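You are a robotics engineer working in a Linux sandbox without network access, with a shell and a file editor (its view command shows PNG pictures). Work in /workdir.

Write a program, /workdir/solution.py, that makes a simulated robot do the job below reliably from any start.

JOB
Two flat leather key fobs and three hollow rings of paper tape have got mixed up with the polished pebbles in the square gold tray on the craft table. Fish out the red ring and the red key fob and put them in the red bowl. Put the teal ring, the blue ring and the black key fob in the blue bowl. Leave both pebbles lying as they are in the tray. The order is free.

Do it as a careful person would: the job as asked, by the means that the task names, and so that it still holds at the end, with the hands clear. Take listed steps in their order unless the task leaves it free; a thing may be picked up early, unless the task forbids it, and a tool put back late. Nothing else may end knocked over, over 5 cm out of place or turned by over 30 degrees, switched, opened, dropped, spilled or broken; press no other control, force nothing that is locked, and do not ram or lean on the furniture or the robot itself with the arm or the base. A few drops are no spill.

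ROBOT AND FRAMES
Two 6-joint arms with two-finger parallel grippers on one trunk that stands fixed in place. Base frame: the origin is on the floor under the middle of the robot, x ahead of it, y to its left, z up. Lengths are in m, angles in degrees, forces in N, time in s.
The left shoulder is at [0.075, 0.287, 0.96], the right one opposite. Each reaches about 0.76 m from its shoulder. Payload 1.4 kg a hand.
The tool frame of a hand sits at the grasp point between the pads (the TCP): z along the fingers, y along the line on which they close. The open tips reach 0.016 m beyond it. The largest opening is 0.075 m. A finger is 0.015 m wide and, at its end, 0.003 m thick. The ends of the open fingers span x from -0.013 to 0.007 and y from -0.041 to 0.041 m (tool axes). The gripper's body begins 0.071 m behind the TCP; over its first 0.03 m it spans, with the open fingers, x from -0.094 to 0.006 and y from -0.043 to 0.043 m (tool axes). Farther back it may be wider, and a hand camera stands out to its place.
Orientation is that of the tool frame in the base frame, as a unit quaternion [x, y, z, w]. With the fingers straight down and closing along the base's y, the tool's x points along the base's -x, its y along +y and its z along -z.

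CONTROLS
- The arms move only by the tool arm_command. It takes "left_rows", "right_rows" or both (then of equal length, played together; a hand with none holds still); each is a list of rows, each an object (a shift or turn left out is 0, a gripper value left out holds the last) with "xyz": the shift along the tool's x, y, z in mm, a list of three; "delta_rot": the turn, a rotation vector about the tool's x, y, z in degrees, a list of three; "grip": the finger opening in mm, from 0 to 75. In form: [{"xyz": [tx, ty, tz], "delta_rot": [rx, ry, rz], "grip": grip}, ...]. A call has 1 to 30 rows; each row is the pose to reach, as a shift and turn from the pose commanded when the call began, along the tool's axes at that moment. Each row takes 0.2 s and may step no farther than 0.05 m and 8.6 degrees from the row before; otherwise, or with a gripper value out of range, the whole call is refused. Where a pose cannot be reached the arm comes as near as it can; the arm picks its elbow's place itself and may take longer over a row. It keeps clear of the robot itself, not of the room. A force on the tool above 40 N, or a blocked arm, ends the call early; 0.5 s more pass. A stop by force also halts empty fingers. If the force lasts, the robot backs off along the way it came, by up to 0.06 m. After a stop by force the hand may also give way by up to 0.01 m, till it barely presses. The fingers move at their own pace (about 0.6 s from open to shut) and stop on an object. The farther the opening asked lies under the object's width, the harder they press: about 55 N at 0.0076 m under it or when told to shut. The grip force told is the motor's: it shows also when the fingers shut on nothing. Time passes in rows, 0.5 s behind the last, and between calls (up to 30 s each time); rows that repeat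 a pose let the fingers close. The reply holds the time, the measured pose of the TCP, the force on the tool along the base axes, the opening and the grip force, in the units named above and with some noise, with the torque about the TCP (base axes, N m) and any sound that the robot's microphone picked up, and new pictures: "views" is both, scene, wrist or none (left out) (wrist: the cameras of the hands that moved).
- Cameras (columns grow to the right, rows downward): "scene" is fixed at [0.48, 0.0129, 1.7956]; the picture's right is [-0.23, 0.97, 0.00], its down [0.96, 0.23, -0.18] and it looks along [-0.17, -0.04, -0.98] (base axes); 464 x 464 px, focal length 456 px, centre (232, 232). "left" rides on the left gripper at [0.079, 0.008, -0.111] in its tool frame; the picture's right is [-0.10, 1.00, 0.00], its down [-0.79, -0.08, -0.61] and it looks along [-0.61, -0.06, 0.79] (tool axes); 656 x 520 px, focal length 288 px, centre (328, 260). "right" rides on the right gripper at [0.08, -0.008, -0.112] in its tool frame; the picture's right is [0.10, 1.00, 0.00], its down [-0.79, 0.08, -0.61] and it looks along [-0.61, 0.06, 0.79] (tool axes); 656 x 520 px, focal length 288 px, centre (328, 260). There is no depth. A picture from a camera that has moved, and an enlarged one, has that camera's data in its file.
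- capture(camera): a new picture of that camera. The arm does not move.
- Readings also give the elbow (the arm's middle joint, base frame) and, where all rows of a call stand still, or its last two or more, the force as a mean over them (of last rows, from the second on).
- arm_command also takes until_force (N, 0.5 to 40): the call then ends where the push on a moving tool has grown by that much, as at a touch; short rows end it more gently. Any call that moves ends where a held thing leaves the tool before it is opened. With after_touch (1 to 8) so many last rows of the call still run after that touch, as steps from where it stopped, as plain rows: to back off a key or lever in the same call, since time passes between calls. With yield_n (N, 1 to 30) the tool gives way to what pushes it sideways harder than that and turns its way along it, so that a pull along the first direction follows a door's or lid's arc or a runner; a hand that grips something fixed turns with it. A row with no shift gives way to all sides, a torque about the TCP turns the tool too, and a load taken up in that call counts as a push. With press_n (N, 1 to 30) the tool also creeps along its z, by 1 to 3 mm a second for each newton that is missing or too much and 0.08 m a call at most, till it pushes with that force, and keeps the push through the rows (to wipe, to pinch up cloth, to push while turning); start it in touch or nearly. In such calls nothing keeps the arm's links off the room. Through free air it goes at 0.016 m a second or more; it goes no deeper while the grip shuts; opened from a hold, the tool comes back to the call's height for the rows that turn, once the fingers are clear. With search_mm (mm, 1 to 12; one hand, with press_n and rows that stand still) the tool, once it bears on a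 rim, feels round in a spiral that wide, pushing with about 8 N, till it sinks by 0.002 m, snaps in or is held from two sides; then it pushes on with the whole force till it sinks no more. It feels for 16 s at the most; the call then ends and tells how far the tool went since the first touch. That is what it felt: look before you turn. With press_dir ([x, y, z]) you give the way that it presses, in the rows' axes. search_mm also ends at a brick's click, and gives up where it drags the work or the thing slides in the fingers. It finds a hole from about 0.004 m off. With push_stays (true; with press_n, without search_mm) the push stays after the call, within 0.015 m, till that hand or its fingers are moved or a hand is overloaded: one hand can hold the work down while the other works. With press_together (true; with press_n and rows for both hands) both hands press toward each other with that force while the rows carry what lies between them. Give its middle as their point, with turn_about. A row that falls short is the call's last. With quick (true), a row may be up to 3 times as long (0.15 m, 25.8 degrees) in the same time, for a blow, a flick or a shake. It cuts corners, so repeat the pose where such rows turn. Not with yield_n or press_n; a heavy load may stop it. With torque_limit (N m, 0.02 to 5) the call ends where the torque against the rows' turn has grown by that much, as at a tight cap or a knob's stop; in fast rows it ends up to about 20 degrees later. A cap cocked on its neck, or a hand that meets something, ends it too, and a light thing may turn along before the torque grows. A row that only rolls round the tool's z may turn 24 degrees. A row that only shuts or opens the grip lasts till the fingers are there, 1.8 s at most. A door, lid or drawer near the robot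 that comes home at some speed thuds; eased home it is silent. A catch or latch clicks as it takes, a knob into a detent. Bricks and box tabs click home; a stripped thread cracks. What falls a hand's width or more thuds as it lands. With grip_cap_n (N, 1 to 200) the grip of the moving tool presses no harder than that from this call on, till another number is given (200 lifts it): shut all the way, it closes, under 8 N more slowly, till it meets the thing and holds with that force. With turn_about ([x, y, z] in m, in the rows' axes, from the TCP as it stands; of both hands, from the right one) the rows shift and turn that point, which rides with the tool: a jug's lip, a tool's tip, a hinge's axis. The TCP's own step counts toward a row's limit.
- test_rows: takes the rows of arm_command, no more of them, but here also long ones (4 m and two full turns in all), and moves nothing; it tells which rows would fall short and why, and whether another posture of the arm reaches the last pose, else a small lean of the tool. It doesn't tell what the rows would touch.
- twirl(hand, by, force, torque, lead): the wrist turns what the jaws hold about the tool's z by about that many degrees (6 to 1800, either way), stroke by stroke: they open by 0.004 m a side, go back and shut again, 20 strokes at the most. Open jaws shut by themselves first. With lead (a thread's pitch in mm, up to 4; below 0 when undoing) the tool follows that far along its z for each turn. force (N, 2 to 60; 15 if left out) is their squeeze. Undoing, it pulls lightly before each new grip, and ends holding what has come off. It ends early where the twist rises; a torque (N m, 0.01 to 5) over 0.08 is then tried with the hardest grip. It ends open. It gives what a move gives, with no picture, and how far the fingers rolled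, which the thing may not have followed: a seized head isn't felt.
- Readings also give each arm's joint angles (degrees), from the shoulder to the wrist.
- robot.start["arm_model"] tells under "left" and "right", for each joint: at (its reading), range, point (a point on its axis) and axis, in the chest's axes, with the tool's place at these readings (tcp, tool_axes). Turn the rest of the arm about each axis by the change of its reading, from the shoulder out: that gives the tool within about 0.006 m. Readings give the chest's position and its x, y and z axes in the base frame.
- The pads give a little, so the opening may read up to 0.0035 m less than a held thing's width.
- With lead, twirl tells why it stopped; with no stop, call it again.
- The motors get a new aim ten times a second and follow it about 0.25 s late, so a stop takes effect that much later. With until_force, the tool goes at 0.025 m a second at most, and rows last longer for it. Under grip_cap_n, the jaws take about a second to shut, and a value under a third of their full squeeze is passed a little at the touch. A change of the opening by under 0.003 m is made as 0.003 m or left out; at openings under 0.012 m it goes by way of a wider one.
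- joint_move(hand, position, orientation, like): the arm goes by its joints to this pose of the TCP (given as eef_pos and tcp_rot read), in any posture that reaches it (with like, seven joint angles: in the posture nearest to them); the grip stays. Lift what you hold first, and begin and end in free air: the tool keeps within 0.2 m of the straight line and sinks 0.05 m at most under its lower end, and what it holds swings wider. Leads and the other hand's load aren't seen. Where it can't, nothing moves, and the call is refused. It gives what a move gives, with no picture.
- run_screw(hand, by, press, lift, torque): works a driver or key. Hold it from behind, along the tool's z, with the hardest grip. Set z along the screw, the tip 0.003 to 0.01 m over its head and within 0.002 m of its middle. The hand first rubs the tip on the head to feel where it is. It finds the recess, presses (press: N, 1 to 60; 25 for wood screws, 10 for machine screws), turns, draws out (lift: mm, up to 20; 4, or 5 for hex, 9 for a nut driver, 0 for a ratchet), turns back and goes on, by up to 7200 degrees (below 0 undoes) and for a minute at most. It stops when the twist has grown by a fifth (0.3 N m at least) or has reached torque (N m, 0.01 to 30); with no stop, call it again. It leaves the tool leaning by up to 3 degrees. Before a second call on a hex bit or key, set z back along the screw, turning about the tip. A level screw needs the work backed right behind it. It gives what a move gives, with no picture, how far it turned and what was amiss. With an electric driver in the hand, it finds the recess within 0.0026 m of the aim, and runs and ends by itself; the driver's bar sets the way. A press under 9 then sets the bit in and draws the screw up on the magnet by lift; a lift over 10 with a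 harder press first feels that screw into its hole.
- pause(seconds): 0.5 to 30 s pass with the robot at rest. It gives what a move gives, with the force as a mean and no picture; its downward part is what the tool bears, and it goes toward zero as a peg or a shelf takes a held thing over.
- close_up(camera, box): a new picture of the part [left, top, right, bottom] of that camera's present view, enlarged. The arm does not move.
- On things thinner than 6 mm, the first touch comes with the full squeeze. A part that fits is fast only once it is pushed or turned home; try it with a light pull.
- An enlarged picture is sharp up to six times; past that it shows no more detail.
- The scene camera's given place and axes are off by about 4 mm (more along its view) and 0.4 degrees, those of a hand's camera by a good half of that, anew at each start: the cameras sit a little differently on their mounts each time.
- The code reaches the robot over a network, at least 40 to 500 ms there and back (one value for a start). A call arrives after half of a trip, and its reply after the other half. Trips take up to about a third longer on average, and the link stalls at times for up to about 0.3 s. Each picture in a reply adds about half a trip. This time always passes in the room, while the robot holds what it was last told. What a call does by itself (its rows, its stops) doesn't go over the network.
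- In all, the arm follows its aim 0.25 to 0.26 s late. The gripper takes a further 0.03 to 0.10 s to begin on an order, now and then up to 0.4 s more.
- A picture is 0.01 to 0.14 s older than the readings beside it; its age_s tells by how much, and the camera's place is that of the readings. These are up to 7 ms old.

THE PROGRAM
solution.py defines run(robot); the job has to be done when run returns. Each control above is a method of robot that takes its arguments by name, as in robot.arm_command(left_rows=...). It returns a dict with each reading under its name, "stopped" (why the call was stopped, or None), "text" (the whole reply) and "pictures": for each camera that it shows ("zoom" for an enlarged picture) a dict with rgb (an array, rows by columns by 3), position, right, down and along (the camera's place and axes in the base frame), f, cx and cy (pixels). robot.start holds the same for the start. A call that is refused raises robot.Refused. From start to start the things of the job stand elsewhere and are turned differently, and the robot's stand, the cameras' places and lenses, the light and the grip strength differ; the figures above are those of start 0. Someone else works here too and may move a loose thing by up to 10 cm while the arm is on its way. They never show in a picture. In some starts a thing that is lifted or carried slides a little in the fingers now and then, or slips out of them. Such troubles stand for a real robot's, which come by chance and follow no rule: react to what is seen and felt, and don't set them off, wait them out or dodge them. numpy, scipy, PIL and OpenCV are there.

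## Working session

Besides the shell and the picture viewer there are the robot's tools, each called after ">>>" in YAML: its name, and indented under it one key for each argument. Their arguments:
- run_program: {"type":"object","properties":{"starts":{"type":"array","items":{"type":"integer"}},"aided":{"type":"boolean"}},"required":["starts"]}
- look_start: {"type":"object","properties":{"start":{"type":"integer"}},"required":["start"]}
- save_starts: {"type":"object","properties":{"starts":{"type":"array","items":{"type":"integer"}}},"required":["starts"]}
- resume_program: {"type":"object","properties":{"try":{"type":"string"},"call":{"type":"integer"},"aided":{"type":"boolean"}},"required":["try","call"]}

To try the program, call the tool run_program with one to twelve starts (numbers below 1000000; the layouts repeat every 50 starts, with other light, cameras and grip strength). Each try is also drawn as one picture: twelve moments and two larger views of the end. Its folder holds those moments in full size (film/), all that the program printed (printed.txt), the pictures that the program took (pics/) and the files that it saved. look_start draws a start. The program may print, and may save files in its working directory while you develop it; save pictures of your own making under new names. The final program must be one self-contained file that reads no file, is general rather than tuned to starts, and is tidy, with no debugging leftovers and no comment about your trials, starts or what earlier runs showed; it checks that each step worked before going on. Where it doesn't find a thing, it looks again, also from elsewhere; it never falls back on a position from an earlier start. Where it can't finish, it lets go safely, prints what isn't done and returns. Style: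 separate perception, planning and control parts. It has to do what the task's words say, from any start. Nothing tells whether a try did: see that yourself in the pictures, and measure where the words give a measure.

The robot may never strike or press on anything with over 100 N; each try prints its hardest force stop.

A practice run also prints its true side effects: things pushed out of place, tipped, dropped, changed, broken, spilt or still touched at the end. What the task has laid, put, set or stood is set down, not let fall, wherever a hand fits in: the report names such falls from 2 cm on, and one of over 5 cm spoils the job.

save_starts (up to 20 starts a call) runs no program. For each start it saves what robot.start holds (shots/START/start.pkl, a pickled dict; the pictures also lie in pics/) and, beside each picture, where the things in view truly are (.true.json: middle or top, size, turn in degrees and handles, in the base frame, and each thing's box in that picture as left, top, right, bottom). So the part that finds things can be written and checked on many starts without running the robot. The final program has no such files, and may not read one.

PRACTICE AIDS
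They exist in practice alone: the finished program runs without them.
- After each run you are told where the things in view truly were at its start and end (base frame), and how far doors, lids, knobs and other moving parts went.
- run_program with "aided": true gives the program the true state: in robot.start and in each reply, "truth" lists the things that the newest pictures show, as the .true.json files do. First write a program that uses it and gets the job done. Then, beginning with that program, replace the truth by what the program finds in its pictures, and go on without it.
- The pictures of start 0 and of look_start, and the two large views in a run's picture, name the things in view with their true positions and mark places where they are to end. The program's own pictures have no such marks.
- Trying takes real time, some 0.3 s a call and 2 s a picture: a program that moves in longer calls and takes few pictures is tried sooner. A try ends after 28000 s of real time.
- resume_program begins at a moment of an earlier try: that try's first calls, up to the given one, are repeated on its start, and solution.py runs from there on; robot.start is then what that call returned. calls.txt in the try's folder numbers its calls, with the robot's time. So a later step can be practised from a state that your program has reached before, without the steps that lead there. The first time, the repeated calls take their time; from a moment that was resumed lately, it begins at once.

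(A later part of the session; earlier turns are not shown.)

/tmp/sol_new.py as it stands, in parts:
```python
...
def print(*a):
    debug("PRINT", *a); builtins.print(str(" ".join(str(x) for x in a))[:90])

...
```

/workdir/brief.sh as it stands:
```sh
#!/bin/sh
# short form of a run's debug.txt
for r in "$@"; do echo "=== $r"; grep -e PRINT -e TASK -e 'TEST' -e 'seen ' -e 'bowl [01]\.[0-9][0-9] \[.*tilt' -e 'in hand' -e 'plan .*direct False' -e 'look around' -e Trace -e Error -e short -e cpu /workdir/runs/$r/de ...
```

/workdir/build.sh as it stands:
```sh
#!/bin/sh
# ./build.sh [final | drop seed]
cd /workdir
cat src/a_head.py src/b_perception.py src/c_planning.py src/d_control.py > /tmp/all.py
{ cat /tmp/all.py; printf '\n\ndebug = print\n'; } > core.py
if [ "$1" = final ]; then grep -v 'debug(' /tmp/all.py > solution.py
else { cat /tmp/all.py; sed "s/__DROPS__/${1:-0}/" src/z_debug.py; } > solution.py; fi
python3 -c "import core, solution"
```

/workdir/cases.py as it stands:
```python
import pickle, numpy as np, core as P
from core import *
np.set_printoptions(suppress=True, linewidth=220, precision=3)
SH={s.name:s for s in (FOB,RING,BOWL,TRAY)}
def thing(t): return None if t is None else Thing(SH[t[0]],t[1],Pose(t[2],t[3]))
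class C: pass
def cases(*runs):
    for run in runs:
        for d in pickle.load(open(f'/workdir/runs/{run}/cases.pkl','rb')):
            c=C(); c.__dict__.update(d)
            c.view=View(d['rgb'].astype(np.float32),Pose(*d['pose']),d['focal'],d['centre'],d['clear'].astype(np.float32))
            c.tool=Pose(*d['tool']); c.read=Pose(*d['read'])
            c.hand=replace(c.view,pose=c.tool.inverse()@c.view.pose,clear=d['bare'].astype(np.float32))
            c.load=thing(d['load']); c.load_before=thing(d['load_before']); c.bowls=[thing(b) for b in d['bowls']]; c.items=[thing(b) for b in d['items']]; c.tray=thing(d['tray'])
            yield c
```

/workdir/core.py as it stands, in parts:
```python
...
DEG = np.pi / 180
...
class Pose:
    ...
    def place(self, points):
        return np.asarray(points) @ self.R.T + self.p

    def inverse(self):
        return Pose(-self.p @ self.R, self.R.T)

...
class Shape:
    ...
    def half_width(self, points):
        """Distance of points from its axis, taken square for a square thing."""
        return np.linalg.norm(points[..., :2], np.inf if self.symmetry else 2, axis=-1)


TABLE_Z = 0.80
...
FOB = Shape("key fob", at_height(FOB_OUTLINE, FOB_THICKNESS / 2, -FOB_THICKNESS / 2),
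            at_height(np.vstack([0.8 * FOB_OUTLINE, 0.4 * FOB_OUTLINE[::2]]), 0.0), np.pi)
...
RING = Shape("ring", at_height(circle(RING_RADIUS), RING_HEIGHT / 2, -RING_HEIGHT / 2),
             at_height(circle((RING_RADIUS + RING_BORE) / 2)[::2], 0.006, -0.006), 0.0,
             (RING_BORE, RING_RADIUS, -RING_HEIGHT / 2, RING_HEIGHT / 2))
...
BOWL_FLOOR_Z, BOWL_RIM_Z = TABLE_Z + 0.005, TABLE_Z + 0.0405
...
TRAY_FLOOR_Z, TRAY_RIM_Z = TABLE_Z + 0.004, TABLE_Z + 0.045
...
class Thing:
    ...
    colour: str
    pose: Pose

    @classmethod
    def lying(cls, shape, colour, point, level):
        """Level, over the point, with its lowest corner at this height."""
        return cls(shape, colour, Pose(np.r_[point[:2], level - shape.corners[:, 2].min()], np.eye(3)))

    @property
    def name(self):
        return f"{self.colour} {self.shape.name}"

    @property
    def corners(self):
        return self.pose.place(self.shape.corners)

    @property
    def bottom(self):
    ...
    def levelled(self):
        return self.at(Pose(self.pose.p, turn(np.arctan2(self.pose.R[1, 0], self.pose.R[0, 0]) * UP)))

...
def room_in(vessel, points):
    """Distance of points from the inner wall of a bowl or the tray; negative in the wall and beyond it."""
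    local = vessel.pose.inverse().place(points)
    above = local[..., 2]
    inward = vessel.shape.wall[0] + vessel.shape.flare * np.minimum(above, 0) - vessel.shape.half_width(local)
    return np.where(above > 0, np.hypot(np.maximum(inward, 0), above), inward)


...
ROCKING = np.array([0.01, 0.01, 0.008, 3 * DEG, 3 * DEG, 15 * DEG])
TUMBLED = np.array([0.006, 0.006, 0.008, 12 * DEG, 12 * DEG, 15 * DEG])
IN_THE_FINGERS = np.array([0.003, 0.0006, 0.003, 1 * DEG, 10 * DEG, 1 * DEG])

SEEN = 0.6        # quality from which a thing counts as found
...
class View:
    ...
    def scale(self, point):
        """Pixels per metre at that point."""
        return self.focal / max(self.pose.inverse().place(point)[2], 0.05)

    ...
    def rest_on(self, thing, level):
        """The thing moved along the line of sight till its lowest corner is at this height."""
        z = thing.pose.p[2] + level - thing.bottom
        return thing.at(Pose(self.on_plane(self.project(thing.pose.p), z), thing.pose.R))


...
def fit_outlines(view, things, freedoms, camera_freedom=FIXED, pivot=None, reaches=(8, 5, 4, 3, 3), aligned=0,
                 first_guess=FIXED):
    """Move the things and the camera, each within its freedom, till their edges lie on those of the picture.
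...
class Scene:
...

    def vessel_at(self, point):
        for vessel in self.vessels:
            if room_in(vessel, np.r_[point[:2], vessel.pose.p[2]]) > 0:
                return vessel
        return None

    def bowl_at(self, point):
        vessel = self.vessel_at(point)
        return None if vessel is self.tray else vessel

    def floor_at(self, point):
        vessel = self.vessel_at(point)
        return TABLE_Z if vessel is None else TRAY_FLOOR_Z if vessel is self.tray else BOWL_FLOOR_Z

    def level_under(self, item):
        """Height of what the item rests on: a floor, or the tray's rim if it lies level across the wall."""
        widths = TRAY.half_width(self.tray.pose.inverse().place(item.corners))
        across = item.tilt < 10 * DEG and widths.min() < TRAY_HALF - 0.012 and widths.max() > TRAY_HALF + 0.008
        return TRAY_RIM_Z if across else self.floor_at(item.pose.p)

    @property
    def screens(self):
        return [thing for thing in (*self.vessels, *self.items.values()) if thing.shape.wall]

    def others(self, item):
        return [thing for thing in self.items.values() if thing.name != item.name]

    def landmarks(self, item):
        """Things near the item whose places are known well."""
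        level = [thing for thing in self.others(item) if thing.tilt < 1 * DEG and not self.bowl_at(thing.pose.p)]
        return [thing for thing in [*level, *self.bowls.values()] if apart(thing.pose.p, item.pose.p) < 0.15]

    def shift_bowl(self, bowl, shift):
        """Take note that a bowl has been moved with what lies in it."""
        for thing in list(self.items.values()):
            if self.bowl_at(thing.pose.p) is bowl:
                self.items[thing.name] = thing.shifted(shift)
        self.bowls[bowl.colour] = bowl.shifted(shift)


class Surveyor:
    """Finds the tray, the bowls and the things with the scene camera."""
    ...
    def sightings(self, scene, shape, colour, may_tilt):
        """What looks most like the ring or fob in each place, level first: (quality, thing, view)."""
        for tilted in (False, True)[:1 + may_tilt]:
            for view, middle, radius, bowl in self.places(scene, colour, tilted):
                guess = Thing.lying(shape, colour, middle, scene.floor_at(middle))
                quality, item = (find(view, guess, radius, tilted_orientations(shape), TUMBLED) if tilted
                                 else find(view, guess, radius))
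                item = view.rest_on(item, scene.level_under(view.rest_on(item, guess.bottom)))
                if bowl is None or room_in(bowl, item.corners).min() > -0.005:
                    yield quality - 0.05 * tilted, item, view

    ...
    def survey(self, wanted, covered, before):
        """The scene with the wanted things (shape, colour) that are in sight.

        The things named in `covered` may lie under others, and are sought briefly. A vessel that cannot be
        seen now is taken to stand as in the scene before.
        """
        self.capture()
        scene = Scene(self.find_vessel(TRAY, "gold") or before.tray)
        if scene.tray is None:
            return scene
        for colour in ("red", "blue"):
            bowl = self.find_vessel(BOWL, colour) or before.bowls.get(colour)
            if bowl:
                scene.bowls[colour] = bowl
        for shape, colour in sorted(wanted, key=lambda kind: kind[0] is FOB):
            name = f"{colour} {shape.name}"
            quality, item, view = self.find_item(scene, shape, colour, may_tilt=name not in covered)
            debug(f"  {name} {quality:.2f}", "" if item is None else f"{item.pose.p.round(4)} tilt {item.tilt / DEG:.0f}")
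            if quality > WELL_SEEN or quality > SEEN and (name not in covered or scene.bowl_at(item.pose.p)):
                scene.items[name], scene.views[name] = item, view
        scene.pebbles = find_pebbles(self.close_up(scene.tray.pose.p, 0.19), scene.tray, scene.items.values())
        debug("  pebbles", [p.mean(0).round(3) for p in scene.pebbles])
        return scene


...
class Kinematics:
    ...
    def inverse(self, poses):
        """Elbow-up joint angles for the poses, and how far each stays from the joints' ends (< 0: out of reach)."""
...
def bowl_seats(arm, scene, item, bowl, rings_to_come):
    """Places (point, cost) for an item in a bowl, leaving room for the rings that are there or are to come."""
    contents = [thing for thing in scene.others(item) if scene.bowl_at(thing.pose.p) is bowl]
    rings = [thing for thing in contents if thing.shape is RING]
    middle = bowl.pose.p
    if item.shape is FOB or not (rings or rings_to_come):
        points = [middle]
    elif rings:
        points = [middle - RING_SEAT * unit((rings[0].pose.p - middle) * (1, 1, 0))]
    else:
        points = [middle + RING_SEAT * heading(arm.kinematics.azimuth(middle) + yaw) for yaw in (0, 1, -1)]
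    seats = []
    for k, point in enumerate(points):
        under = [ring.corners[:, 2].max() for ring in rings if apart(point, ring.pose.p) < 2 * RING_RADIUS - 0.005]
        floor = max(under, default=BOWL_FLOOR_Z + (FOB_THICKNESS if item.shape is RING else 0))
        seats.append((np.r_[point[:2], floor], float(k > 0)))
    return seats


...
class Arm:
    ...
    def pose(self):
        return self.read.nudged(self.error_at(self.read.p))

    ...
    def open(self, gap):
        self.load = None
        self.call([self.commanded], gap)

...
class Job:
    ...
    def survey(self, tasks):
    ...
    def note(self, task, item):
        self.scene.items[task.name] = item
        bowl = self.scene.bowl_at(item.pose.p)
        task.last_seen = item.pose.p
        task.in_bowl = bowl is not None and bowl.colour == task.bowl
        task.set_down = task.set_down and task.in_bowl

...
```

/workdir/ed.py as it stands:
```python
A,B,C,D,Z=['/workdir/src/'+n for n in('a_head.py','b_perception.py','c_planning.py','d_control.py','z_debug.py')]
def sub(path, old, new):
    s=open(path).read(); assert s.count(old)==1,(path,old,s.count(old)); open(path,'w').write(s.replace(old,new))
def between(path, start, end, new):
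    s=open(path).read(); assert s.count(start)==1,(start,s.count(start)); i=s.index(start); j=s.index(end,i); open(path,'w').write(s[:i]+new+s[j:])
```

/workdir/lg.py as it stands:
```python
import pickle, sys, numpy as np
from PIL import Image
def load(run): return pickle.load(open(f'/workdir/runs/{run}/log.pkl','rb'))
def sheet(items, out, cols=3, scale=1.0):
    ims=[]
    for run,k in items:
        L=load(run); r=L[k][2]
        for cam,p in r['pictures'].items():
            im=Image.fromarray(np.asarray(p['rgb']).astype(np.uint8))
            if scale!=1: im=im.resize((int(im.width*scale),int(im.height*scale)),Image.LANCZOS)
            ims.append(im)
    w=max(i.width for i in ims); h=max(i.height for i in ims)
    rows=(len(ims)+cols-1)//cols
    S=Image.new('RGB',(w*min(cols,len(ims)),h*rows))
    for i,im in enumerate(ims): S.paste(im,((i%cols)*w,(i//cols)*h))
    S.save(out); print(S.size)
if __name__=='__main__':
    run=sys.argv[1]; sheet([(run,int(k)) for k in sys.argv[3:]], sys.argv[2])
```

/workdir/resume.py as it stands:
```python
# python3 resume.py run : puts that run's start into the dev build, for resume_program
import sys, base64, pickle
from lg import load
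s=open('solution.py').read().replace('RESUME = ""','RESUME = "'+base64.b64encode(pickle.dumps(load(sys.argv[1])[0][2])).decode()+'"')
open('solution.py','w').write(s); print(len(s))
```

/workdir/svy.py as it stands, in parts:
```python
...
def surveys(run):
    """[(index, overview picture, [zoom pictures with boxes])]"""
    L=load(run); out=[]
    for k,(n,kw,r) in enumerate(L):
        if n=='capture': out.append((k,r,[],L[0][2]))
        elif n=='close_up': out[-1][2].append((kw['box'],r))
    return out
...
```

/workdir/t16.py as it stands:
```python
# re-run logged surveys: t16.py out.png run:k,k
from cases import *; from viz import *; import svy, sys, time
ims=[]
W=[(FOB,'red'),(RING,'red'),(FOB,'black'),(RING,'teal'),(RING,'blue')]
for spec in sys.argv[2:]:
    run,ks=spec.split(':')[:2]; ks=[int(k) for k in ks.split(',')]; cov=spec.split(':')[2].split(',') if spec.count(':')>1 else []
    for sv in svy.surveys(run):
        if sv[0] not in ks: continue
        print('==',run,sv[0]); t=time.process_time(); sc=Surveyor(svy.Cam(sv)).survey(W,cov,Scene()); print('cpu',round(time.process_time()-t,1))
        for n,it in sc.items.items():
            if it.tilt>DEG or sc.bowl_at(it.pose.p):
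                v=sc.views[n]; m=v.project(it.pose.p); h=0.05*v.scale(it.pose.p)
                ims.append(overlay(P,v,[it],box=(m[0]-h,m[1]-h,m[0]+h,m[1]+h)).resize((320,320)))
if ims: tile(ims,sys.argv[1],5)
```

```bash
cd /workdir && cat > t33b.py <<'EOF'
from cases import *; import svy, sys, pickle
W=[(FOB,'red'),(RING,'red'),(FOB,'black'),(RING,'teal'),(RING,'blue')]
P.debug=lambda *a:None
out=[]
for sv in svy.surveys('019_start55'):
    if sv[0] in (30,62,97,155,217,251):
        out.append(('019_start55',sv[0],Surveyor(svy.Cam(sv)).survey(W,[],Scene())))
pickle.dump(out,open('/tmp/sc_c.pkl','wb'))
EOF
python3 t33b.py; cat > t34.py <<'EOF'
from cases import *; import sys
FREE=np.array([0.02,0.02,0.04,0,0,15*DEG]); FREET=np.array([0.02,0.02,0.04,12*DEG,12*DEG,15*DEG])
seen=set()
for f in sys.argv[1:]:
  for run,k,sc in pickle.load(open(f,'rb')):
    for n,it in sc.items.items():
        key=(run,n,tuple(np.round(it.pose.p[:2]/0.006)))
        if key in seen: continue
        seen.add(key)
        v=sc.views[n]
        fit=fit_outlines(v,[it],[FREE if it.tilt<DEG else FREET],reaches=(6,5,4,3,3))
        ves=sc.vessel_at(it.pose.p)
        over=[]
        for w in sc.vessels:
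            up=v.rest_on(it,w.pose.p[2]); wd=w.shape.half_width(w.pose.inverse().place(up.corners))
            if wd.min()<w.shape.wall[1] and wd.max()>w.shape.wall[0]: over.append(f'{w.name}({(w.shape.wall[1]-wd.min())*1e3:.0f},{(wd.max()-w.shape.wall[0])*1e3:.0f})')
        print(run,k,f'{n:14s} scale {v.scale(it.pose.p):.0f} tilt {it.tilt/DEG:3.0f} in {ves.name if ves else None} bottom {it.bottom:.3f} dz {(fit.things[0].bottom-it.bottom)*1e3:5.1f} sup {fit.support[0]:.2f}',over)
EOF
python3 t34.py /tmp/sc_a.pkl /tmp/sc_b.pkl /tmp/sc_c.pkl
```

```text
019_start53 3 red ring       scale 1185 tilt   0 in gold tray bottom 0.804 dz  10.5 sup 1.00 []
019_start53 3 teal ring      scale 1171 tilt   0 in gold tray bottom 0.804 dz   8.5 sup 1.00 []
019_start53 3 blue ring      scale 1180 tilt   0 in gold tray bottom 0.804 dz  12.2 sup 1.00 []
019_start53 3 red key fob    scale 1181 tilt   0 in gold tray bottom 0.804 dz  -0.5 sup 1.00 []
019_start53 3 black key fob  scale 1164 tilt   0 in gold tray bottom 0.804 dz  -4.0 sup 1.00 []
019_start53 28 red key fob    scale 2620 tilt   0 in red bowl bottom 0.805 dz   3.0 sup 1.00 []
019_start53 48 red key fob    scale 2622 tilt   0 in red bowl bottom 0.805 dz   3.2 sup 1.00 []
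019_start53 94 red ring       scale 2667 tilt  80 in red bowl bottom 0.805 dz  17.6 sup 0.97 ['red bowl(27,2)']
019_start53 139 red ring       scale 2640 tilt   0 in red bowl bottom 0.805 dz   5.2 sup 0.78 []
019_start53 139 red key fob    scale 2621 tilt   0 in red bowl bottom 0.805 dz   2.0 sup 1.00 []
019_start53 168 black key fob  scale 2679 tilt   0 in blue bowl bottom 0.805 dz  33.2 sup 1.00 ['blue bowl(33,23)']
019_start53 202 teal ring      scale 2701 tilt   0 in None bottom 0.800 dz  12.9 sup 0.97 []
019_start53 225 teal ring      scale 2687 tilt   0 in None bottom 0.800 dz  11.4 sup 0.98 []
019_start53 225 black key fob  scale 2690 tilt   0 in None bottom 0.800 dz  -3.2 sup 1.00 []
019_start53 260 black key fob  scale 2631 tilt   0 in blue bowl bottom 0.805 dz   0.8 sup 1.00 []
019_start53 294 teal ring      scale 2645 tilt   0 in blue bowl bottom 0.805 dz -16.7 sup 0.73 []
019_start53 318 blue ring      scale 2678 tilt  31 in blue bowl bottom 0.805 dz  -5.4 sup 1.00 ['blue bowl(46,3)']
019_start53 349 blue ring      scale 2648 tilt   0 in blue bowl bottom 0.805 dz  -9.9 sup 0.72 []
019_start51 3 red ring       scale 1199 tilt   0 in gold tray bottom 0.804 dz  12.7 sup 1.00 []
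019_start51 3 teal ring      scale 1187 tilt   0 in gold tray bottom 0.804 dz  10.1 sup 1.00 []
019_start51 3 blue ring      scale 1173 tilt   0 in gold tray bottom 0.804 dz   9.7 sup 1.00 []
019_start51 3 red key fob    scale 1181 tilt   0 in gold tray bottom 0.804 dz   0.6 sup 1.00 []
019_start51 3 black key fob  scale 1167 tilt   0 in gold tray bottom 0.804 dz  -5.7 sup 1.00 []
019_start51 29 red key fob    scale 1191 tilt   0 in gold tray bottom 0.804 dz   0.4 sup 1.00 []
019_start51 29 black key fob  scale 1167 tilt   0 in gold tray bottom 0.804 dz  -6.1 sup 1.00 []
019_start51 63 red key fob    scale 2623 tilt   0 in red bowl bottom 0.805 dz   4.3 sup 1.00 []
019_start51 87 red ring       scale 2713 tilt   0 in None bottom 0.800 dz   8.7 sup 0.94 []
019_start51 123 red ring       scale 2639 tilt   0 in red bowl bottom 0.805 dz -10.3 sup 0.86 []
019_start51 146 black key fob  scale 2710 tilt   0 in None bottom 0.800 dz   2.9 sup 0.97 []
019_start51 179 black key fob  scale 2642 tilt   0 in blue bowl bottom 0.805 dz   7.5 sup 1.00 []
019_start51 202 teal ring      scale 2726 tilt   0 in None bottom 0.800 dz  17.2 sup 0.97 []
019_start51 236 teal ring      scale 2667 tilt   0 in blue bowl bottom 0.805 dz  -7.7 sup 0.70 []
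019_start51 262 blue ring      scale 2655 tilt   0 in blue bowl bottom 0.805 dz -13.6 sup 0.73 []
019_start51 262 black key fob  scale 2782 tilt  67 in None bottom 0.800 dz -44.5 sup 0.72 []
019_start51 295 blue ring      scale 2648 tilt   0 in blue bowl bottom 0.805 dz -15.9 sup 0.69 []
019_start61 4 red ring       scale 1186 tilt   0 in gold tray bottom 0.804 dz   6.9 sup 1.00 []
019_start61 4 teal ring      scale 1189 tilt   0 in gold tray bottom 0.804 dz   7.5 sup 1.00 []
019_start61 4 blue ring      scale 1169 tilt   0 in gold tray bottom 0.804 dz   6.0 sup 1.00 []
019_start61 4 red key fob    scale 1168 tilt   0 in gold tray bottom 0.804 dz  -9.5 sup 1.00 []
019_start61 4 black key fob  scale 1170 tilt   0 in gold tray bottom 0.804 dz  -8.8 sup 1.00 []
019_start61 32 red key fob    scale 1165 tilt   0 in None bottom 0.800 dz  -3.8 sup 0.89 ['gold tray(6,56)']
019_start61 68 red key fob    scale 2644 tilt   0 in red bowl bottom 0.805 dz  -1.2 sup 1.00 []
019_start61 91 red ring       scale 1184 tilt   0 in None bottom 0.800 dz  10.1 sup 0.86 ['gold tray(7,41)']
019_start61 128 red ring       scale 2660 tilt   0 in red bowl bottom 0.805 dz  10.1 sup 0.95 []
019_start61 155 black key fob  scale 1174 tilt   0 in None bottom 0.800 dz  -7.6 sup 1.00 []
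019_start61 187 black key fob  scale 2654 tilt   0 in blue bowl bottom 0.805 dz  -8.7 sup 0.98 []
019_start61 210 teal ring      scale 2702 tilt   0 in None bottom 0.800 dz  11.9 sup 0.98 []
019_start61 243 teal ring      scale 2693 tilt  14 in blue bowl bottom 0.805 dz -35.2 sup 1.00 []
019_start61 269 blue ring      scale 2704 tilt   0 in None bottom 0.800 dz   9.6 sup 0.94 []
019_start61 301 teal ring      scale 2658 tilt  13 in blue bowl bottom 0.805 dz -33.0 sup 1.00 []
019_start61 301 blue ring      scale 2627 tilt   0 in blue bowl bottom 0.805 dz -13.6 sup 0.86 []
019_start63 3 red ring       scale 1205 tilt   0 in gold tray bottom 0.804 dz  16.1 sup 1.00 []
019_start63 3 teal ring      scale 1200 tilt   0 in gold tray bottom 0.804 dz  14.7 sup 1.00 []
019_start63 3 blue ring      scale 1166 tilt   0 in gold tray bottom 0.804 dz  11.1 sup 1.00 []
019_start63 3 red key fob    scale 1176 tilt   0 in gold tray bottom 0.804 dz   0.7 sup 1.00 []
019_start63 3 black key fob  scale 1170 tilt   0 in gold tray bottom 0.804 dz  -1.9 sup 1.00 []
019_start63 29 red key fob    scale 2686 tilt   0 in None bottom 0.800 dz  -2.7 sup 1.00 []
019_start63 66 red key fob    scale 2649 tilt   0 in red bowl bottom 0.805 dz   0.0 sup 1.00 []
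019_start63 88 red ring       scale 2693 tilt   0 in None bottom 0.800 dz  16.7 sup 0.98 []
019_start63 123 red ring       scale 2625 tilt   0 in red bowl bottom 0.805 dz  12.3 sup 0.89 []
019_start63 151 black key fob  scale 2697 tilt   0 in None bottom 0.800 dz  -1.5 sup 1.00 []
019_start63 186 red key fob    scale 2649 tilt   0 in red bowl bottom 0.805 dz  14.7 sup 0.62 []
019_start63 186 black key fob  scale 2621 tilt   0 in blue bowl bottom 0.805 dz   4.3 sup 1.00 []
019_start63 211 teal ring      scale 2685 tilt   0 in None bottom 0.800 dz  13.0 sup 0.95 []
019_start63 247 teal ring      scale 2696 tilt   0 in blue bowl bottom 0.805 dz  -8.7 sup 0.83 []
019_start63 272 blue ring      scale 2701 tilt   0 in None bottom 0.800 dz  16.7 sup 0.95 []
019_start63 305 blue ring      scale 2660 tilt   0 in blue bowl bottom 0.805 dz  -4.5 sup 0.84 []
019_start67 3 red ring       scale 1176 tilt   0 in gold tray bottom 0.804 dz   8.3 sup 1.00 []
019_start67 3 teal ring      scale 1202 tilt   0 in gold tray bottom 0.804 dz  10.8 sup 1.00 []
019_start67 3 blue ring      scale 1171 tilt   0 in gold tray bottom 0.804 dz  10.2 sup 1.00 []
019_start67 3 red key fob    scale 1155 tilt   0 in gold tray bottom 0.804 dz -11.2 sup 1.00 []
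019_start67 3 black key fob  scale 1187 tilt   0 in gold tray bottom 0.804 dz  -8.1 sup 1.00 []
019_start67 31 red key fob    scale 2635 tilt   0 in red bowl bottom 0.805 dz   0.0 sup 0.91 ['red bowl(42,2)']
019_start67 72 red key fob    scale 2659 tilt   0 in red bowl bottom 0.805 dz  -1.2 sup 1.00 []
019_start67 94 red ring       scale 2763 tilt  90 in None bottom 0.800 dz  11.9 sup 1.00 ['gold tray(16,6)']
019_start67 126 red ring       scale 2676 tilt   0 in red bowl bottom 0.805 dz   9.1 sup 0.88 []
019_start67 138 black key fob  scale 1186 tilt   0 in gold tray bottom 0.804 dz   2.0 sup 1.00 ['gold tray(62,3)']
019_start67 162 black key fob  scale 2634 tilt   0 in blue bowl bottom 0.805 dz   3.0 sup 1.00 []
019_start67 195 black key fob  scale 2627 tilt   0 in blue bowl bottom 0.805 dz   2.3 sup 1.00 []
019_start67 218 teal ring      scale 2756 tilt  90 in gold tray bottom 0.804 dz  17.1 sup 0.98 []
019_start67 242 red key fob    scale 2660 tilt   0 in red bowl bottom 0.805 dz -18.0 sup 0.60 []
019_start67 267 teal ring      scale 2755 tilt  90 in gold tray bottom 0.804 dz  17.4 sup 0.98 []
019_start67 267 blue ring      scale 2625 tilt   0 in blue bowl bottom 0.805 dz  -0.9 sup 1.00 []
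019_start67 303 blue ring      scale 2649 tilt   0 in blue bowl bottom 0.805 dz   8.2 sup 1.00 []
019_start67 351 teal ring      scale 2705 tilt  88 in blue bowl bottom 0.805 dz  12.4 sup 0.80 []
019_start67 351 black key fob  scale 2717 tilt  50 in blue bowl bottom 0.805 dz -26.0 sup 0.78 []
018_start57 3 red ring       scale 1191 tilt   0 in gold tray bottom 0.804 dz   1.8 sup 1.00 []
018_start57 3 teal ring      scale 1184 tilt   0 in gold tray bottom 0.804 dz   0.7 sup 1.00 []
018_start57 3 blue ring      scale 1165 tilt   0 in gold tray bottom 0.804 dz   1.1 sup 1.00 []
018_start57 3 red key fob    scale 1171 tilt   0 in gold tray bottom 0.804 dz -11.8 sup 1.00 []
018_start57 3 black key fob  scale 1162 tilt   0 in gold tray bottom 0.804 dz -14.0 sup 1.00 []
018_start57 37 red key fob    scale 2640 tilt   0 in red bowl bottom 0.805 dz -10.3 sup 1.00 []
018_start57 69 red ring       scale 2656 tilt   0 in red bowl bottom 0.805 dz -12.2 sup 0.84 []
018_start57 106 black key fob  scale 2621 tilt   0 in blue bowl bottom 0.805 dz  -3.9 sup 1.00 []
018_start57 143 teal ring      scale 2667 tilt  16 in blue bowl bottom 0.805 dz  -3.2 sup 0.91 []
018_start57 177 blue ring      scale 2660 tilt   0 in blue bowl bottom 0.805 dz -15.0 sup 0.78 []
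019_start55 30 red ring       scale 1200 tilt   0 in gold tray bottom 0.804 dz  13.5 sup 1.00 []
019_start55 30 teal ring      scale 1193 tilt   0 in gold tray bottom 0.804 dz  13.3 sup 1.00 []
019_start55 30 blue ring      scale 1170 tilt   0 in gold tray bottom 0.804 dz   9.3 sup 1.00 []
019_start55 30 red key fob    scale 1192 tilt   0 in None bottom 0.800 dz  33.0 sup 1.00 ['red bowl(10,43)', 'gold tray(10,55)']
019_start55 30 black key fob  scale 1169 tilt   0 in gold tray bottom 0.804 dz  -2.3 sup 1.00 []
019_start55 62 red ring       scale 1207 tilt   0 in None bottom 0.800 dz  47.2 sup 0.89 ['red bowl(8,39)', 'gold tray(10,37)']
019_start55 62 red key fob    scale 1192 tilt   0 in None bottom 0.800 dz  36.7 sup 0.94 ['red bowl(10,42)', 'gold tray(9,56)']
019_start55 97 black key fob  scale 2627 tilt   0 in blue bowl bottom 0.805 dz   0.6 sup 0.98 []
019_start55 155 teal ring      scale 1193 tilt   0 in gold tray bottom 0.804 dz  13.0 sup 1.00 []
019_start55 155 black key fob  scale 2658 tilt   0 in blue bowl bottom 0.805 dz   0.3 sup 1.00 []
019_start55 217 teal ring      scale 2687 tilt   0 in blue bowl bottom 0.805 dz -14.1 sup 0.80 []
019_start55 217 blue ring      scale 2708 tilt   0 in None bottom 0.800 dz  17.2 sup 0.98 []
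019_start55 251 blue ring      scale 2626 tilt   0 in blue bowl bottom 0.805 dz  -9.3 sup 0.83 []
```

```bash
cd /workdir && rm -rf src_019 && cp -r src src_019 && python3 - <<'EOF'
from ed import *
sub(A,'''    return np.where(above > 0, np.hypot(np.maximum(inward, 0), above), inward)
''','''    return np.where(above > 0, np.hypot(np.maximum(inward, 0), above), np.maximum(inward, above))
''')
sub(B,'''TUMBLED = np.array([0.006, 0.006, 0.008, 12 * DEG, 12 * DEG, 15 * DEG])
''','''TUMBLED = np.array([0.006, 0.006, 0.008, 12 * DEG, 12 * DEG, 15 * DEG])
FLOATING = np.array([0.02, 0.02, 0.04, 0, 0, 15 * DEG])
''')
between(B,'    def vessel_at(self, point):','    @property\n    def screens','''    def vessel_at(self, point):
        """The vessel that the point is in or above, or None."""
        for vessel in self.vessels:
            if room_in(vessel, np.r_[point[:2], vessel.pose.p[2] - 0.001]) > 0:
                return vessel
        return None

    def floor_at(self, point):
        vessel = self.vessel_at(point)
        return TABLE_Z if vessel is None else TRAY_FLOOR_Z if vessel is self.tray else BOWL_FLOOR_Z

    def rim_under(self, item):
        """Height of the highest rim that the item covers as seen from above, or None."""
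        rims = []
        for vessel in self.vessels:
            widths = vessel.shape.half_width(vessel.pose.inverse().place(item.corners))
            if widths.min() < vessel.shape.wall[1] and widths.max() > vessel.shape.wall[0]:
                rims.append(vessel.pose.p[2])
        return max(rims, default=None)

    def level_under(self, item):
        """Height of the floor or the rim on which the item rests."""
        rim = self.rim_under(item)
        return rim if rim and item.pose.p[2] > rim - 0.008 else self.floor_at(item.pose.p)

    def bowl_of(self, item):
        """The bowl in which the item lies, or None."""
        return self.vessel_at(item.pose.p) if self.level_under(item) == BOWL_FLOOR_Z else None

    def settle(self, item, view):
        """An item of that view where it rests: on a floor or, if it looks large enough for that, up on a rim."""
        low = view.rest_on(item, self.floor_at(view.rest_on(item, TRAY_FLOOR_Z).pose.p))
        rim = self.rim_under(view.rest_on(item, BOWL_RIM_Z))
        if rim and fit_outlines(view, [low], [FLOATING], reaches=(6, 5, 4, 3, 3)).things[0].bottom > low.bottom + 0.022:
            return view.rest_on(item, rim + item.bottom - item.levelled().bottom)
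        return low

''')
sub(B,"and not self.bowl_at(thing.pose.p)]","and not self.bowl_of(thing)]")
sub(B,"if self.bowl_at(thing.pose.p) is bowl:","if self.vessel_at(thing.pose.p) is bowl:")
sub(B,"item = view.rest_on(item, scene.level_under(view.rest_on(item, guess.bottom)))","item = scene.settle(item, view)")
sub(B,"(name not in covered or scene.bowl_at(item.pose.p))","(name not in covered or scene.bowl_of(item))")
sub(C,"if scene.bowl_at(thing.pose.p) is bowl]","if scene.vessel_at(thing.pose.p) is bowl]")
sub(D,"bowl = self.scene.bowl_at(item.pose.p)","bowl = self.scene.bowl_of(item)")
EOF
grep -n "bowl_at" src/*.py t16.py t20.py; sed -i 's/sc.bowl_at(it.pose.p)/sc.bowl_of(it) or it.bottom>0.82/' t16.py; ./build.sh 0 && python3 t16.py view/a.png 019_start55:30,62 019_start53:94,168 019_start61:32,91 019_start67:94
```

```text
t16.py:11:            if it.tilt>DEG or sc.bowl_at(it.pose.p):
== 019_start55 30
  gold tray 0.98 [ 0.419 -0.016  0.845] first 0.98
  red bowl 0.88 [ 0.492 -0.236  0.841] first 0.88
  blue bowl 1.00 [0.429 0.313 0.841] first 1.00
  red ring 1.00 [ 0.469 -0.065  0.812] tilt 0
  teal ring 1.00 [0.47  0.04  0.812] tilt 0
  blue ring 0.85 [ 0.354 -0.015  0.812] tilt 0
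  red key fob 0.96 [ 0.457 -0.173  0.847] tilt 0
  black key fob 1.00 [0.399 0.05  0.806] tilt 0
  pebbles [array([ 0.435, -0.013]), array([ 0.509, -0.011])]
cpu 1.7
== 019_start55 62
  gold tray 0.95 [ 0.419 -0.015  0.845] first 0.95
  red bowl 0.80 [ 0.492 -0.236  0.841] first 0.84
  blue bowl 1.00 [0.429 0.313 0.841] first 1.00
  red ring 0.90 [ 0.492 -0.162  0.853] tilt 0
  teal ring 1.00 [0.47  0.04  0.812] tilt 0
  blue ring 0.85 [ 0.354 -0.015  0.812] tilt 0
  red key fob 0.88 [ 0.456 -0.173  0.847] tilt 0
  black key fob 1.00 [0.399 0.05  0.806] tilt 0
  pebbles [array([ 0.435, -0.013]), array([ 0.509, -0.011])]
cpu 1.6
== 019_start53 94
  gold tray 1.00 [ 0.475 -0.006  0.845] first 0.98
  red bowl 1.00 [ 0.43  -0.237  0.841] first 1.00
  blue bowl 1.00 [0.434 0.321 0.841] first 1.00
  red ring 0.90 [ 0.432 -0.199  0.828] tilt 80
  teal ring 0.88 [0.525 0.05  0.812] tilt 0
  blue ring 1.00 [ 0.409 -0.006  0.812] tilt 0
  red key fob 1.00 [ 0.424 -0.229  0.807] tilt 0
  black key fob 1.00 [0.454 0.06  0.806] tilt 0
  pebbles [array([ 0.566, -0.004]), array([ 0.488, -0.003])]
cpu 2.7
== 019_start53 168
  gold tray 1.00 [ 0.475 -0.006  0.845] first 0.98
  red bowl 0.98 [ 0.43  -0.237  0.841] first 1.00
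  blue bowl 0.83 [0.434 0.321 0.841] first 0.83
  red ring 0.98 [ 0.431 -0.236  0.813] tilt 0
  teal ring 0.88 [0.525 0.05  0.812] tilt 0
  blue ring 1.00 [ 0.409 -0.006  0.812] tilt 0
  red key fob 1.00 [ 0.423 -0.225  0.807] tilt 0
  black key fob 0.97 [0.448 0.271 0.842] tilt 0
  pebbles [array([ 0.566, -0.004]), array([ 0.49 , -0.002])]
cpu 2.4
== 019_start61 32
  gold tray 1.00 [ 0.528 -0.055  0.845] first 0.98
  red bowl 1.00 [ 0.501 -0.377  0.841] first 1.00
  blue bowl 1.00 [0.442 0.251 0.841] first 1.00
  red ring 1.00 [ 0.578 -0.104  0.812] tilt 0
  teal ring 1.00 [0.578 0.001 0.812] tilt 0
  blue ring 1.00 [ 0.464 -0.055  0.812] tilt 0
  red key fob 0.89 [ 0.496 -0.22   0.802] tilt 0
  black key fob 1.00 [0.508 0.01  0.806] tilt 0
  pebbles [array([ 0.544, -0.052]), array([ 0.618, -0.051])]
cpu 1.7
== 019_start61 91
  gold tray 1.00 [ 0.529 -0.055  0.845] first 1.00
  red bowl 1.00 [ 0.501 -0.377  0.841] first 1.00
  blue bowl 1.00 [0.442 0.251 0.841] first 1.00
  red ring 0.90 [ 0.569 -0.213  0.808] tilt 0
  teal ring 1.00 [0.578 0.001 0.812] tilt 0
  blue ring 1.00 [ 0.464 -0.055  0.812] tilt 0
  red key fob 1.00 [ 0.5   -0.376  0.807] tilt 0
  black key fob 1.00 [0.508 0.01  0.806] tilt 0
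  pebbles [array([ 0.543, -0.052]), array([ 0.619, -0.051])]
cpu 2.1
== 019_start67 94
  gold tray 1.00 [0.474 0.004 0.845] first 0.98
  red bowl 0.97 [ 0.498 -0.237  0.841] first 1.00
  blue bowl 1.00 [0.439 0.234 0.841] first 0.97
  red ring 0.63 [ 0.535 -0.14   0.822] tilt 90
  teal ring 0.95 [0.524 0.059 0.812] tilt 0
  blue ring 0.96 [0.409 0.004 0.812] tilt 0
  red key fob 1.00 [ 0.497 -0.237  0.807] tilt 0
  black key fob 1.00 [0.454 0.069 0.806] tilt 0
  pebbles [array([0.489, 0.008]), array([0.564, 0.009])]
cpu 4.9
```

View /workdir/view/a.png

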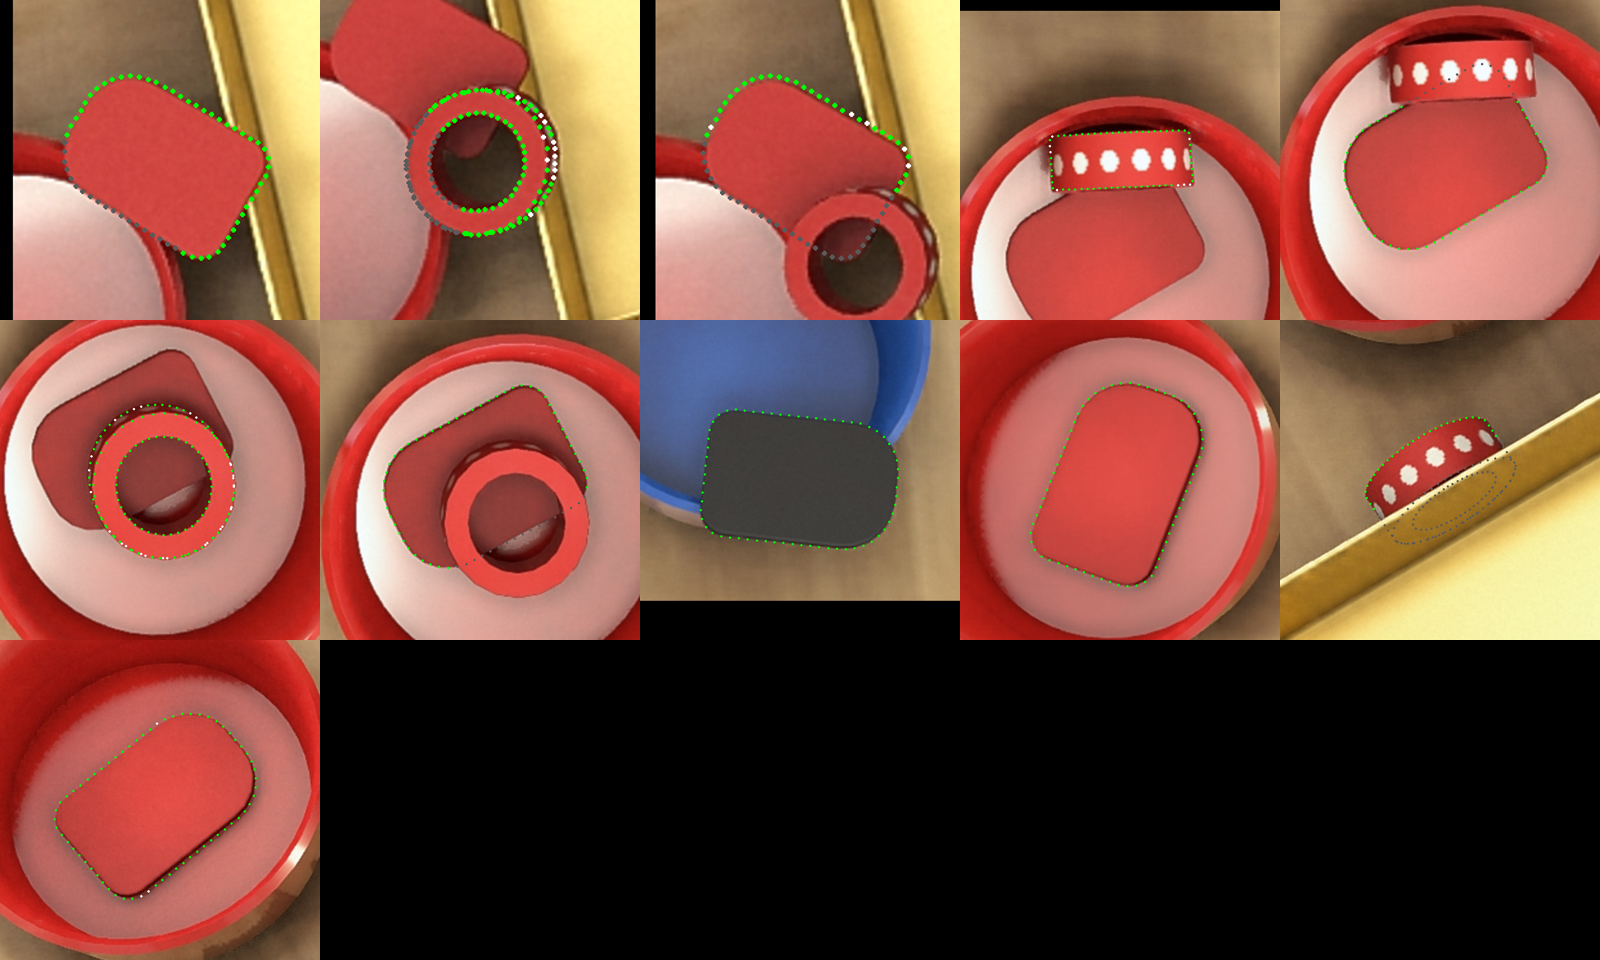

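```bash
cd /workdir && ./build.sh 0 && python3 resume.py 019_start55 && sed -n 26,32p runs/019_start55/calls.txt | cut -c1-150
```

```text
3680258
26 46.2 s arm_command
27 50.3 s arm_command
28 51.4 s arm_command
29 55.3 s arm_command
30 55.7 s capture
31 56.7 s close_up
32 57.4 s close_up
```

>>> resume_program:
  try: "019_start55"
  call: 29

```text
start 55: the program ran to its end; ended at 341 s after 161 calls; force stops 0; side effects: none; picture: runs/020_start55/film.png
truly, at the start (base frame, m): paper tape roll middle [0.475, -0.05, 0.812], turned 90.0 degrees; cat bowl middle [0.498, -0.22, 0.82], turned -91.0 degrees; paper tape roll middle [0.475, 0.055, 0.812], turned 90.0 degrees; cat bowl middle [0.435, 0.328, 0.82], turned -17.0 degrees; paper tape roll middle [0.36, 0.0, 0.812], turned 90.0 degrees; leather key fob middle [0.405, 0.065, 0.806], turned -180.0 degrees; leather key fob middle [0.405, -0.065, 0.806], turned -180.0 degrees; gold tray middle [0.425, 0.0, 0.822], turned 90.0 degrees; polished pebble middle [0.44, 0.002, 0.813], turned 180.0 degrees; polished pebble middle [0.515, 0.003, 0.813], turned 90.0 degrees; resin pendant mould middle [0.62, 0.06, 0.808], turned 90.0 degrees; wooden heart plaque middle [0.645, 0.22, 0.804], turned 90.0 degrees; felt flower middle [0.61, -0.19, 0.804], turned 90.0 degrees; resin pendant mould middle [0.62, -0.01, 0.808], turned 90.0 degrees; badge blank middle [0.63, 0.32, 0.802], turned 90.0 degrees
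truly, at the end (base frame, m): paper tape roll middle [0.499, -0.222, 0.816], turned 70.0 degrees; cat bowl middle [0.498, -0.22, 0.82], turned -91.0 degrees; paper tape roll middle [0.461, 0.33, 0.816], turned 119.0 degrees; cat bowl middle [0.435, 0.328, 0.82], turned -17.0 degrees; paper tape roll middle [0.411, 0.325, 0.816], turned 153.0 degrees; leather key fob middle [0.433, 0.328, 0.807], turned -90.0 degrees; leather key fob middle [0.497, -0.221, 0.807], turned 99.0 degrees; leftover yarn ball middle [0.61, -0.53, 0.825], turned 90.0 degrees; thread spool middle [0.63, 0.53, 0.826], turned 90.0 degrees; steel bobbin middle [0.61, 0.63, 0.806], turned 90.0 degrees; thread spool middle [0.63, 0.58, 0.826], turned 90.0 degrees; steel bobbin middle [0.61, 0.67, 0.806], turned 90.0 degrees; badge blank middle [0.63, 0.44, 0.802], turned 90.0 degrees
Done: all five things were set down and seen in their bowls.
```

```bash
cd /workdir && ./brief.sh 020_start55 && sed -n 14,60p runs/020_start55/debug.txt | cut -c1-170; ./build.sh 0 && python3 resume.py 019_start53 && sed -n 164,169p runs/019_start53/calls.txt | cut -c1-150
```

```text
=== 020_start55

TASK red key fob 1 | s0.97 s0.95 h0.94 b0.94 h0.94 b0.98
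TASK red ring 1 | s0.99 s0.99 h0.97 b0.89 h1.00 b0.92
TASK black key fob 1 | s1.00 s1.00 h1.00 b1.00 h0.95 b1.00
TASK teal ring 1 | s0.97 s0.99 h0.88 b1.00 h0.90 b0.98
TASK blue ring 1 | s0.99 s0.98 h0.96 b0.98 h0.98 b0.98 <PRINT Done: all five things were set down and seen in their bowls.> <cpu 37.055462999>
  pebbles [array([ 0.434, -0.013]), array([ 0.509, -0.013])]
TASK red key fob 1
    plan right direct True lean 21 closing [-0.71  0.71] width 0.040 gap 0.058 cost 7.4 of 7.4
      [log 7 ['right'] ]
    seen 0.97 [ 7.6 18.6 -0.9] tilt 4
    support [0.97 0.31 0.83] sight [1.  0.1 0.9] tilt 3 moved [ 0.2 -0.1 -1.4]
    error [ -4.9 -18.9  -0.4] [-0.9  0.2  3.9] mount 0.98
    plan right direct True lean 21 closing [-0.72  0.7 ] width 0.040 gap 0.058 cost 7.2 of 7.2
      miss [ 8.8 22.3 -8.1] [ 1.2 -0.3 -1.9] lag [ 3.5  3.6 -2.2]
      miss [-0.3  1.   0.6] [ 0.1 -0.2 -0.6] lag [ 3.2  4.6 -1.6]
      miss [-0.3  1.   4.9] [ 0.1 -0.2 -0.6] lag [ 3.2  4.6 -1.6]
      [log 9 ['right'] ]
    seen 0.95 [ 0.1  1.2 -0.2] tilt 4
    support [0.97 0.43 0.85] sight [1.  0.2 0.9] tilt 4 moved [ 0.5  0.6 -0.8]
    error [ -4.7 -19.7  -0.8] [-0.9  0.1  3.8] mount 0.98
      down [ -0.    2.3 -19.5] [ 0.1 -0.1 -0.5] lag -1.6 of 12.5 F [-3.9, -2.0, -0.2]
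      down [ -4.   -2.3 -13.1] [-0.5  0.7 -0.1] lag -5.2 of 12.5 F [-0.2, -1.1, 1.8]
      down [-0.5 -1.  -4.9] [-0.1 -0.  -0. ] lag -4.1 of 12.5 F [-0.4, -1.0, 1.1]
      down [-0.1 -0.6  1.6] [-0.1 -0.  -0. ] lag -5.5 of 12.5 F [0.4, -0.1, 2.2]
      down [-0.6 -0.9  2.4] [-0.1 -0.  -0. ] lag -6.0 of 12.5 F [1.0, -0.1, 2.7]
    gap 0.0394 force 7.3 at [-0.1 -0.8  3.3]
    release cost 0.0 lean 21 closing [-0.17  0.98] seat [  0.    0.  -35.5]
      rise 30.2 lag -5.1
      rise 3.2 lag 8.1
      rise -0.8 lag 7.2
      [log 19 ['right'] ]
    in hand 0.94 [-0.4 -0.9 -1.2 -1.8 -0.3  1.1]
    bowl 0.94 [ 3.  -1.7  0.4] tilt 1
    error [ -7.2 -17.2  -0.7] [-1.   0.9  4.2] mount 0.98
      miss [  6.8  -1.5 -28.8] [ 0.2 -1.2 -0.4] lag [ 4.6 -0.7 -0.5]
      miss [-5.  -0.1 -5.9] [-0.1  0.9  0.3] lag [-0.4 -0.8 -6.4]
      miss [0.6 1.1 2.4] [0.  0.1 0.3] lag [ 0.2  0.3 -4. ]
      miss [  0.6   1.1 -18.1] [0.  0.1 0.3] lag [ 0.2  0.3 -4. ]
      miss [-0.   0.2 -1.7] [ 0.2 -0.1  0.2] lag [ 0.2  0.4 -5.7]
      [log 23 ['right'] ]
    in hand 0.94 [ 0.4  0.2 -1.1 -0.9  0.2  0.2]
    bowl 0.98 [-0.4  0.8  0.3] tilt 0
    error [ -6.6 -18.1  -1.1] [-1.   1.2  4.5] mount 0.98
      down [  0.2   0.9 -25.2] [ 0.2 -0.4 -0.2] lag -5.6 of 13.1 F [-0.6, 0.4, 2.1]
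      down [ -1.6   0.4 -14.7] [ 0.   0.1 -0.2] lag -5.1 of 13.1 F [-0.2, 0.2, 2.3]
      down [-0.2  0.3 -5.9] [-0.1  0.1 -0.2] lag -5.0 of 13.1 F [2.9, 0.2, 0.9]
      down [ 1.   0.4 -3.7] [0.1 0.  0.1] lag -4.8 of 13.1 F [-0.9, -0.2, 1.4]
      down [ 0.2  0.2 -0.1] [0.1 0.  0.1] lag -6.0 of 13.1 F [0.1, 0.4, 2.6]
      down [ 0.2  0.2 -0. ] [0.1 0.  0.1] lag -7.0 of 13.1 F [0.1, 0.0, 3.6]
      down [0.2 0.2 0.1] [0.1 0.  0.1] lag -7.9 of 13.1 F [0.0, -0.6, 4.0]
    released at [ 0.4922 -0.2366  0.8107] bottom 0.8080 gap 0.0394
      rise 65.8 lag -8.2
3680262
164 272.1 s arm_command
165 273.0 s arm_command
166 274.1 s arm_command
167 276.8 s arm_command
168 277.0 s capture
169 277.7 s close_up
```

>>> resume_program:
  try: "019_start53"
  call: 167

```text
start 53: the program ran to its end; ended at 531 s after 170 calls; force stops 0; side effects: none; picture: runs/021_start53/film.png
truly, at the start (base frame, m): paper tape roll middle [0.525, -0.05, 0.812], turned 90.0 degrees; cat bowl middle [0.43, -0.231, 0.82], turned 22.0 degrees; paper tape roll middle [0.525, 0.055, 0.812], turned 90.0 degrees; cat bowl middle [0.436, 0.325, 0.82], turned 124.0 degrees; paper tape roll middle [0.41, 0.0, 0.812], turned 90.0 degrees; leather key fob middle [0.455, 0.065, 0.806], turned -180.0 degrees; leather key fob middle [0.455, -0.065, 0.806], turned -180.0 degrees; gold tray middle [0.475, 0.0, 0.822], turned 90.0 degrees; polished pebble middle [0.49, 0.002, 0.813], turned 180.0 degrees; polished pebble middle [0.565, 0.003, 0.813], turned 90.0 degrees
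truly, at the end (base frame, m): paper tape roll middle [0.429, -0.231, 0.816], turned 130.0 degrees; cat bowl middle [0.43, -0.23, 0.82], turned 22.0 degrees; paper tape roll middle [0.459, 0.327, 0.816], turned 115.0 degrees; cat bowl middle [0.435, 0.325, 0.82], turned 124.0 degrees; paper tape roll middle [0.41, 0.32, 0.816], turned 140.0 degrees; leather key fob middle [0.435, 0.325, 0.807], turned -80.0 degrees; leather key fob middle [0.431, -0.231, 0.807], turned -174.0 degrees
Done: all five things were set down and seen in their bowls.
```

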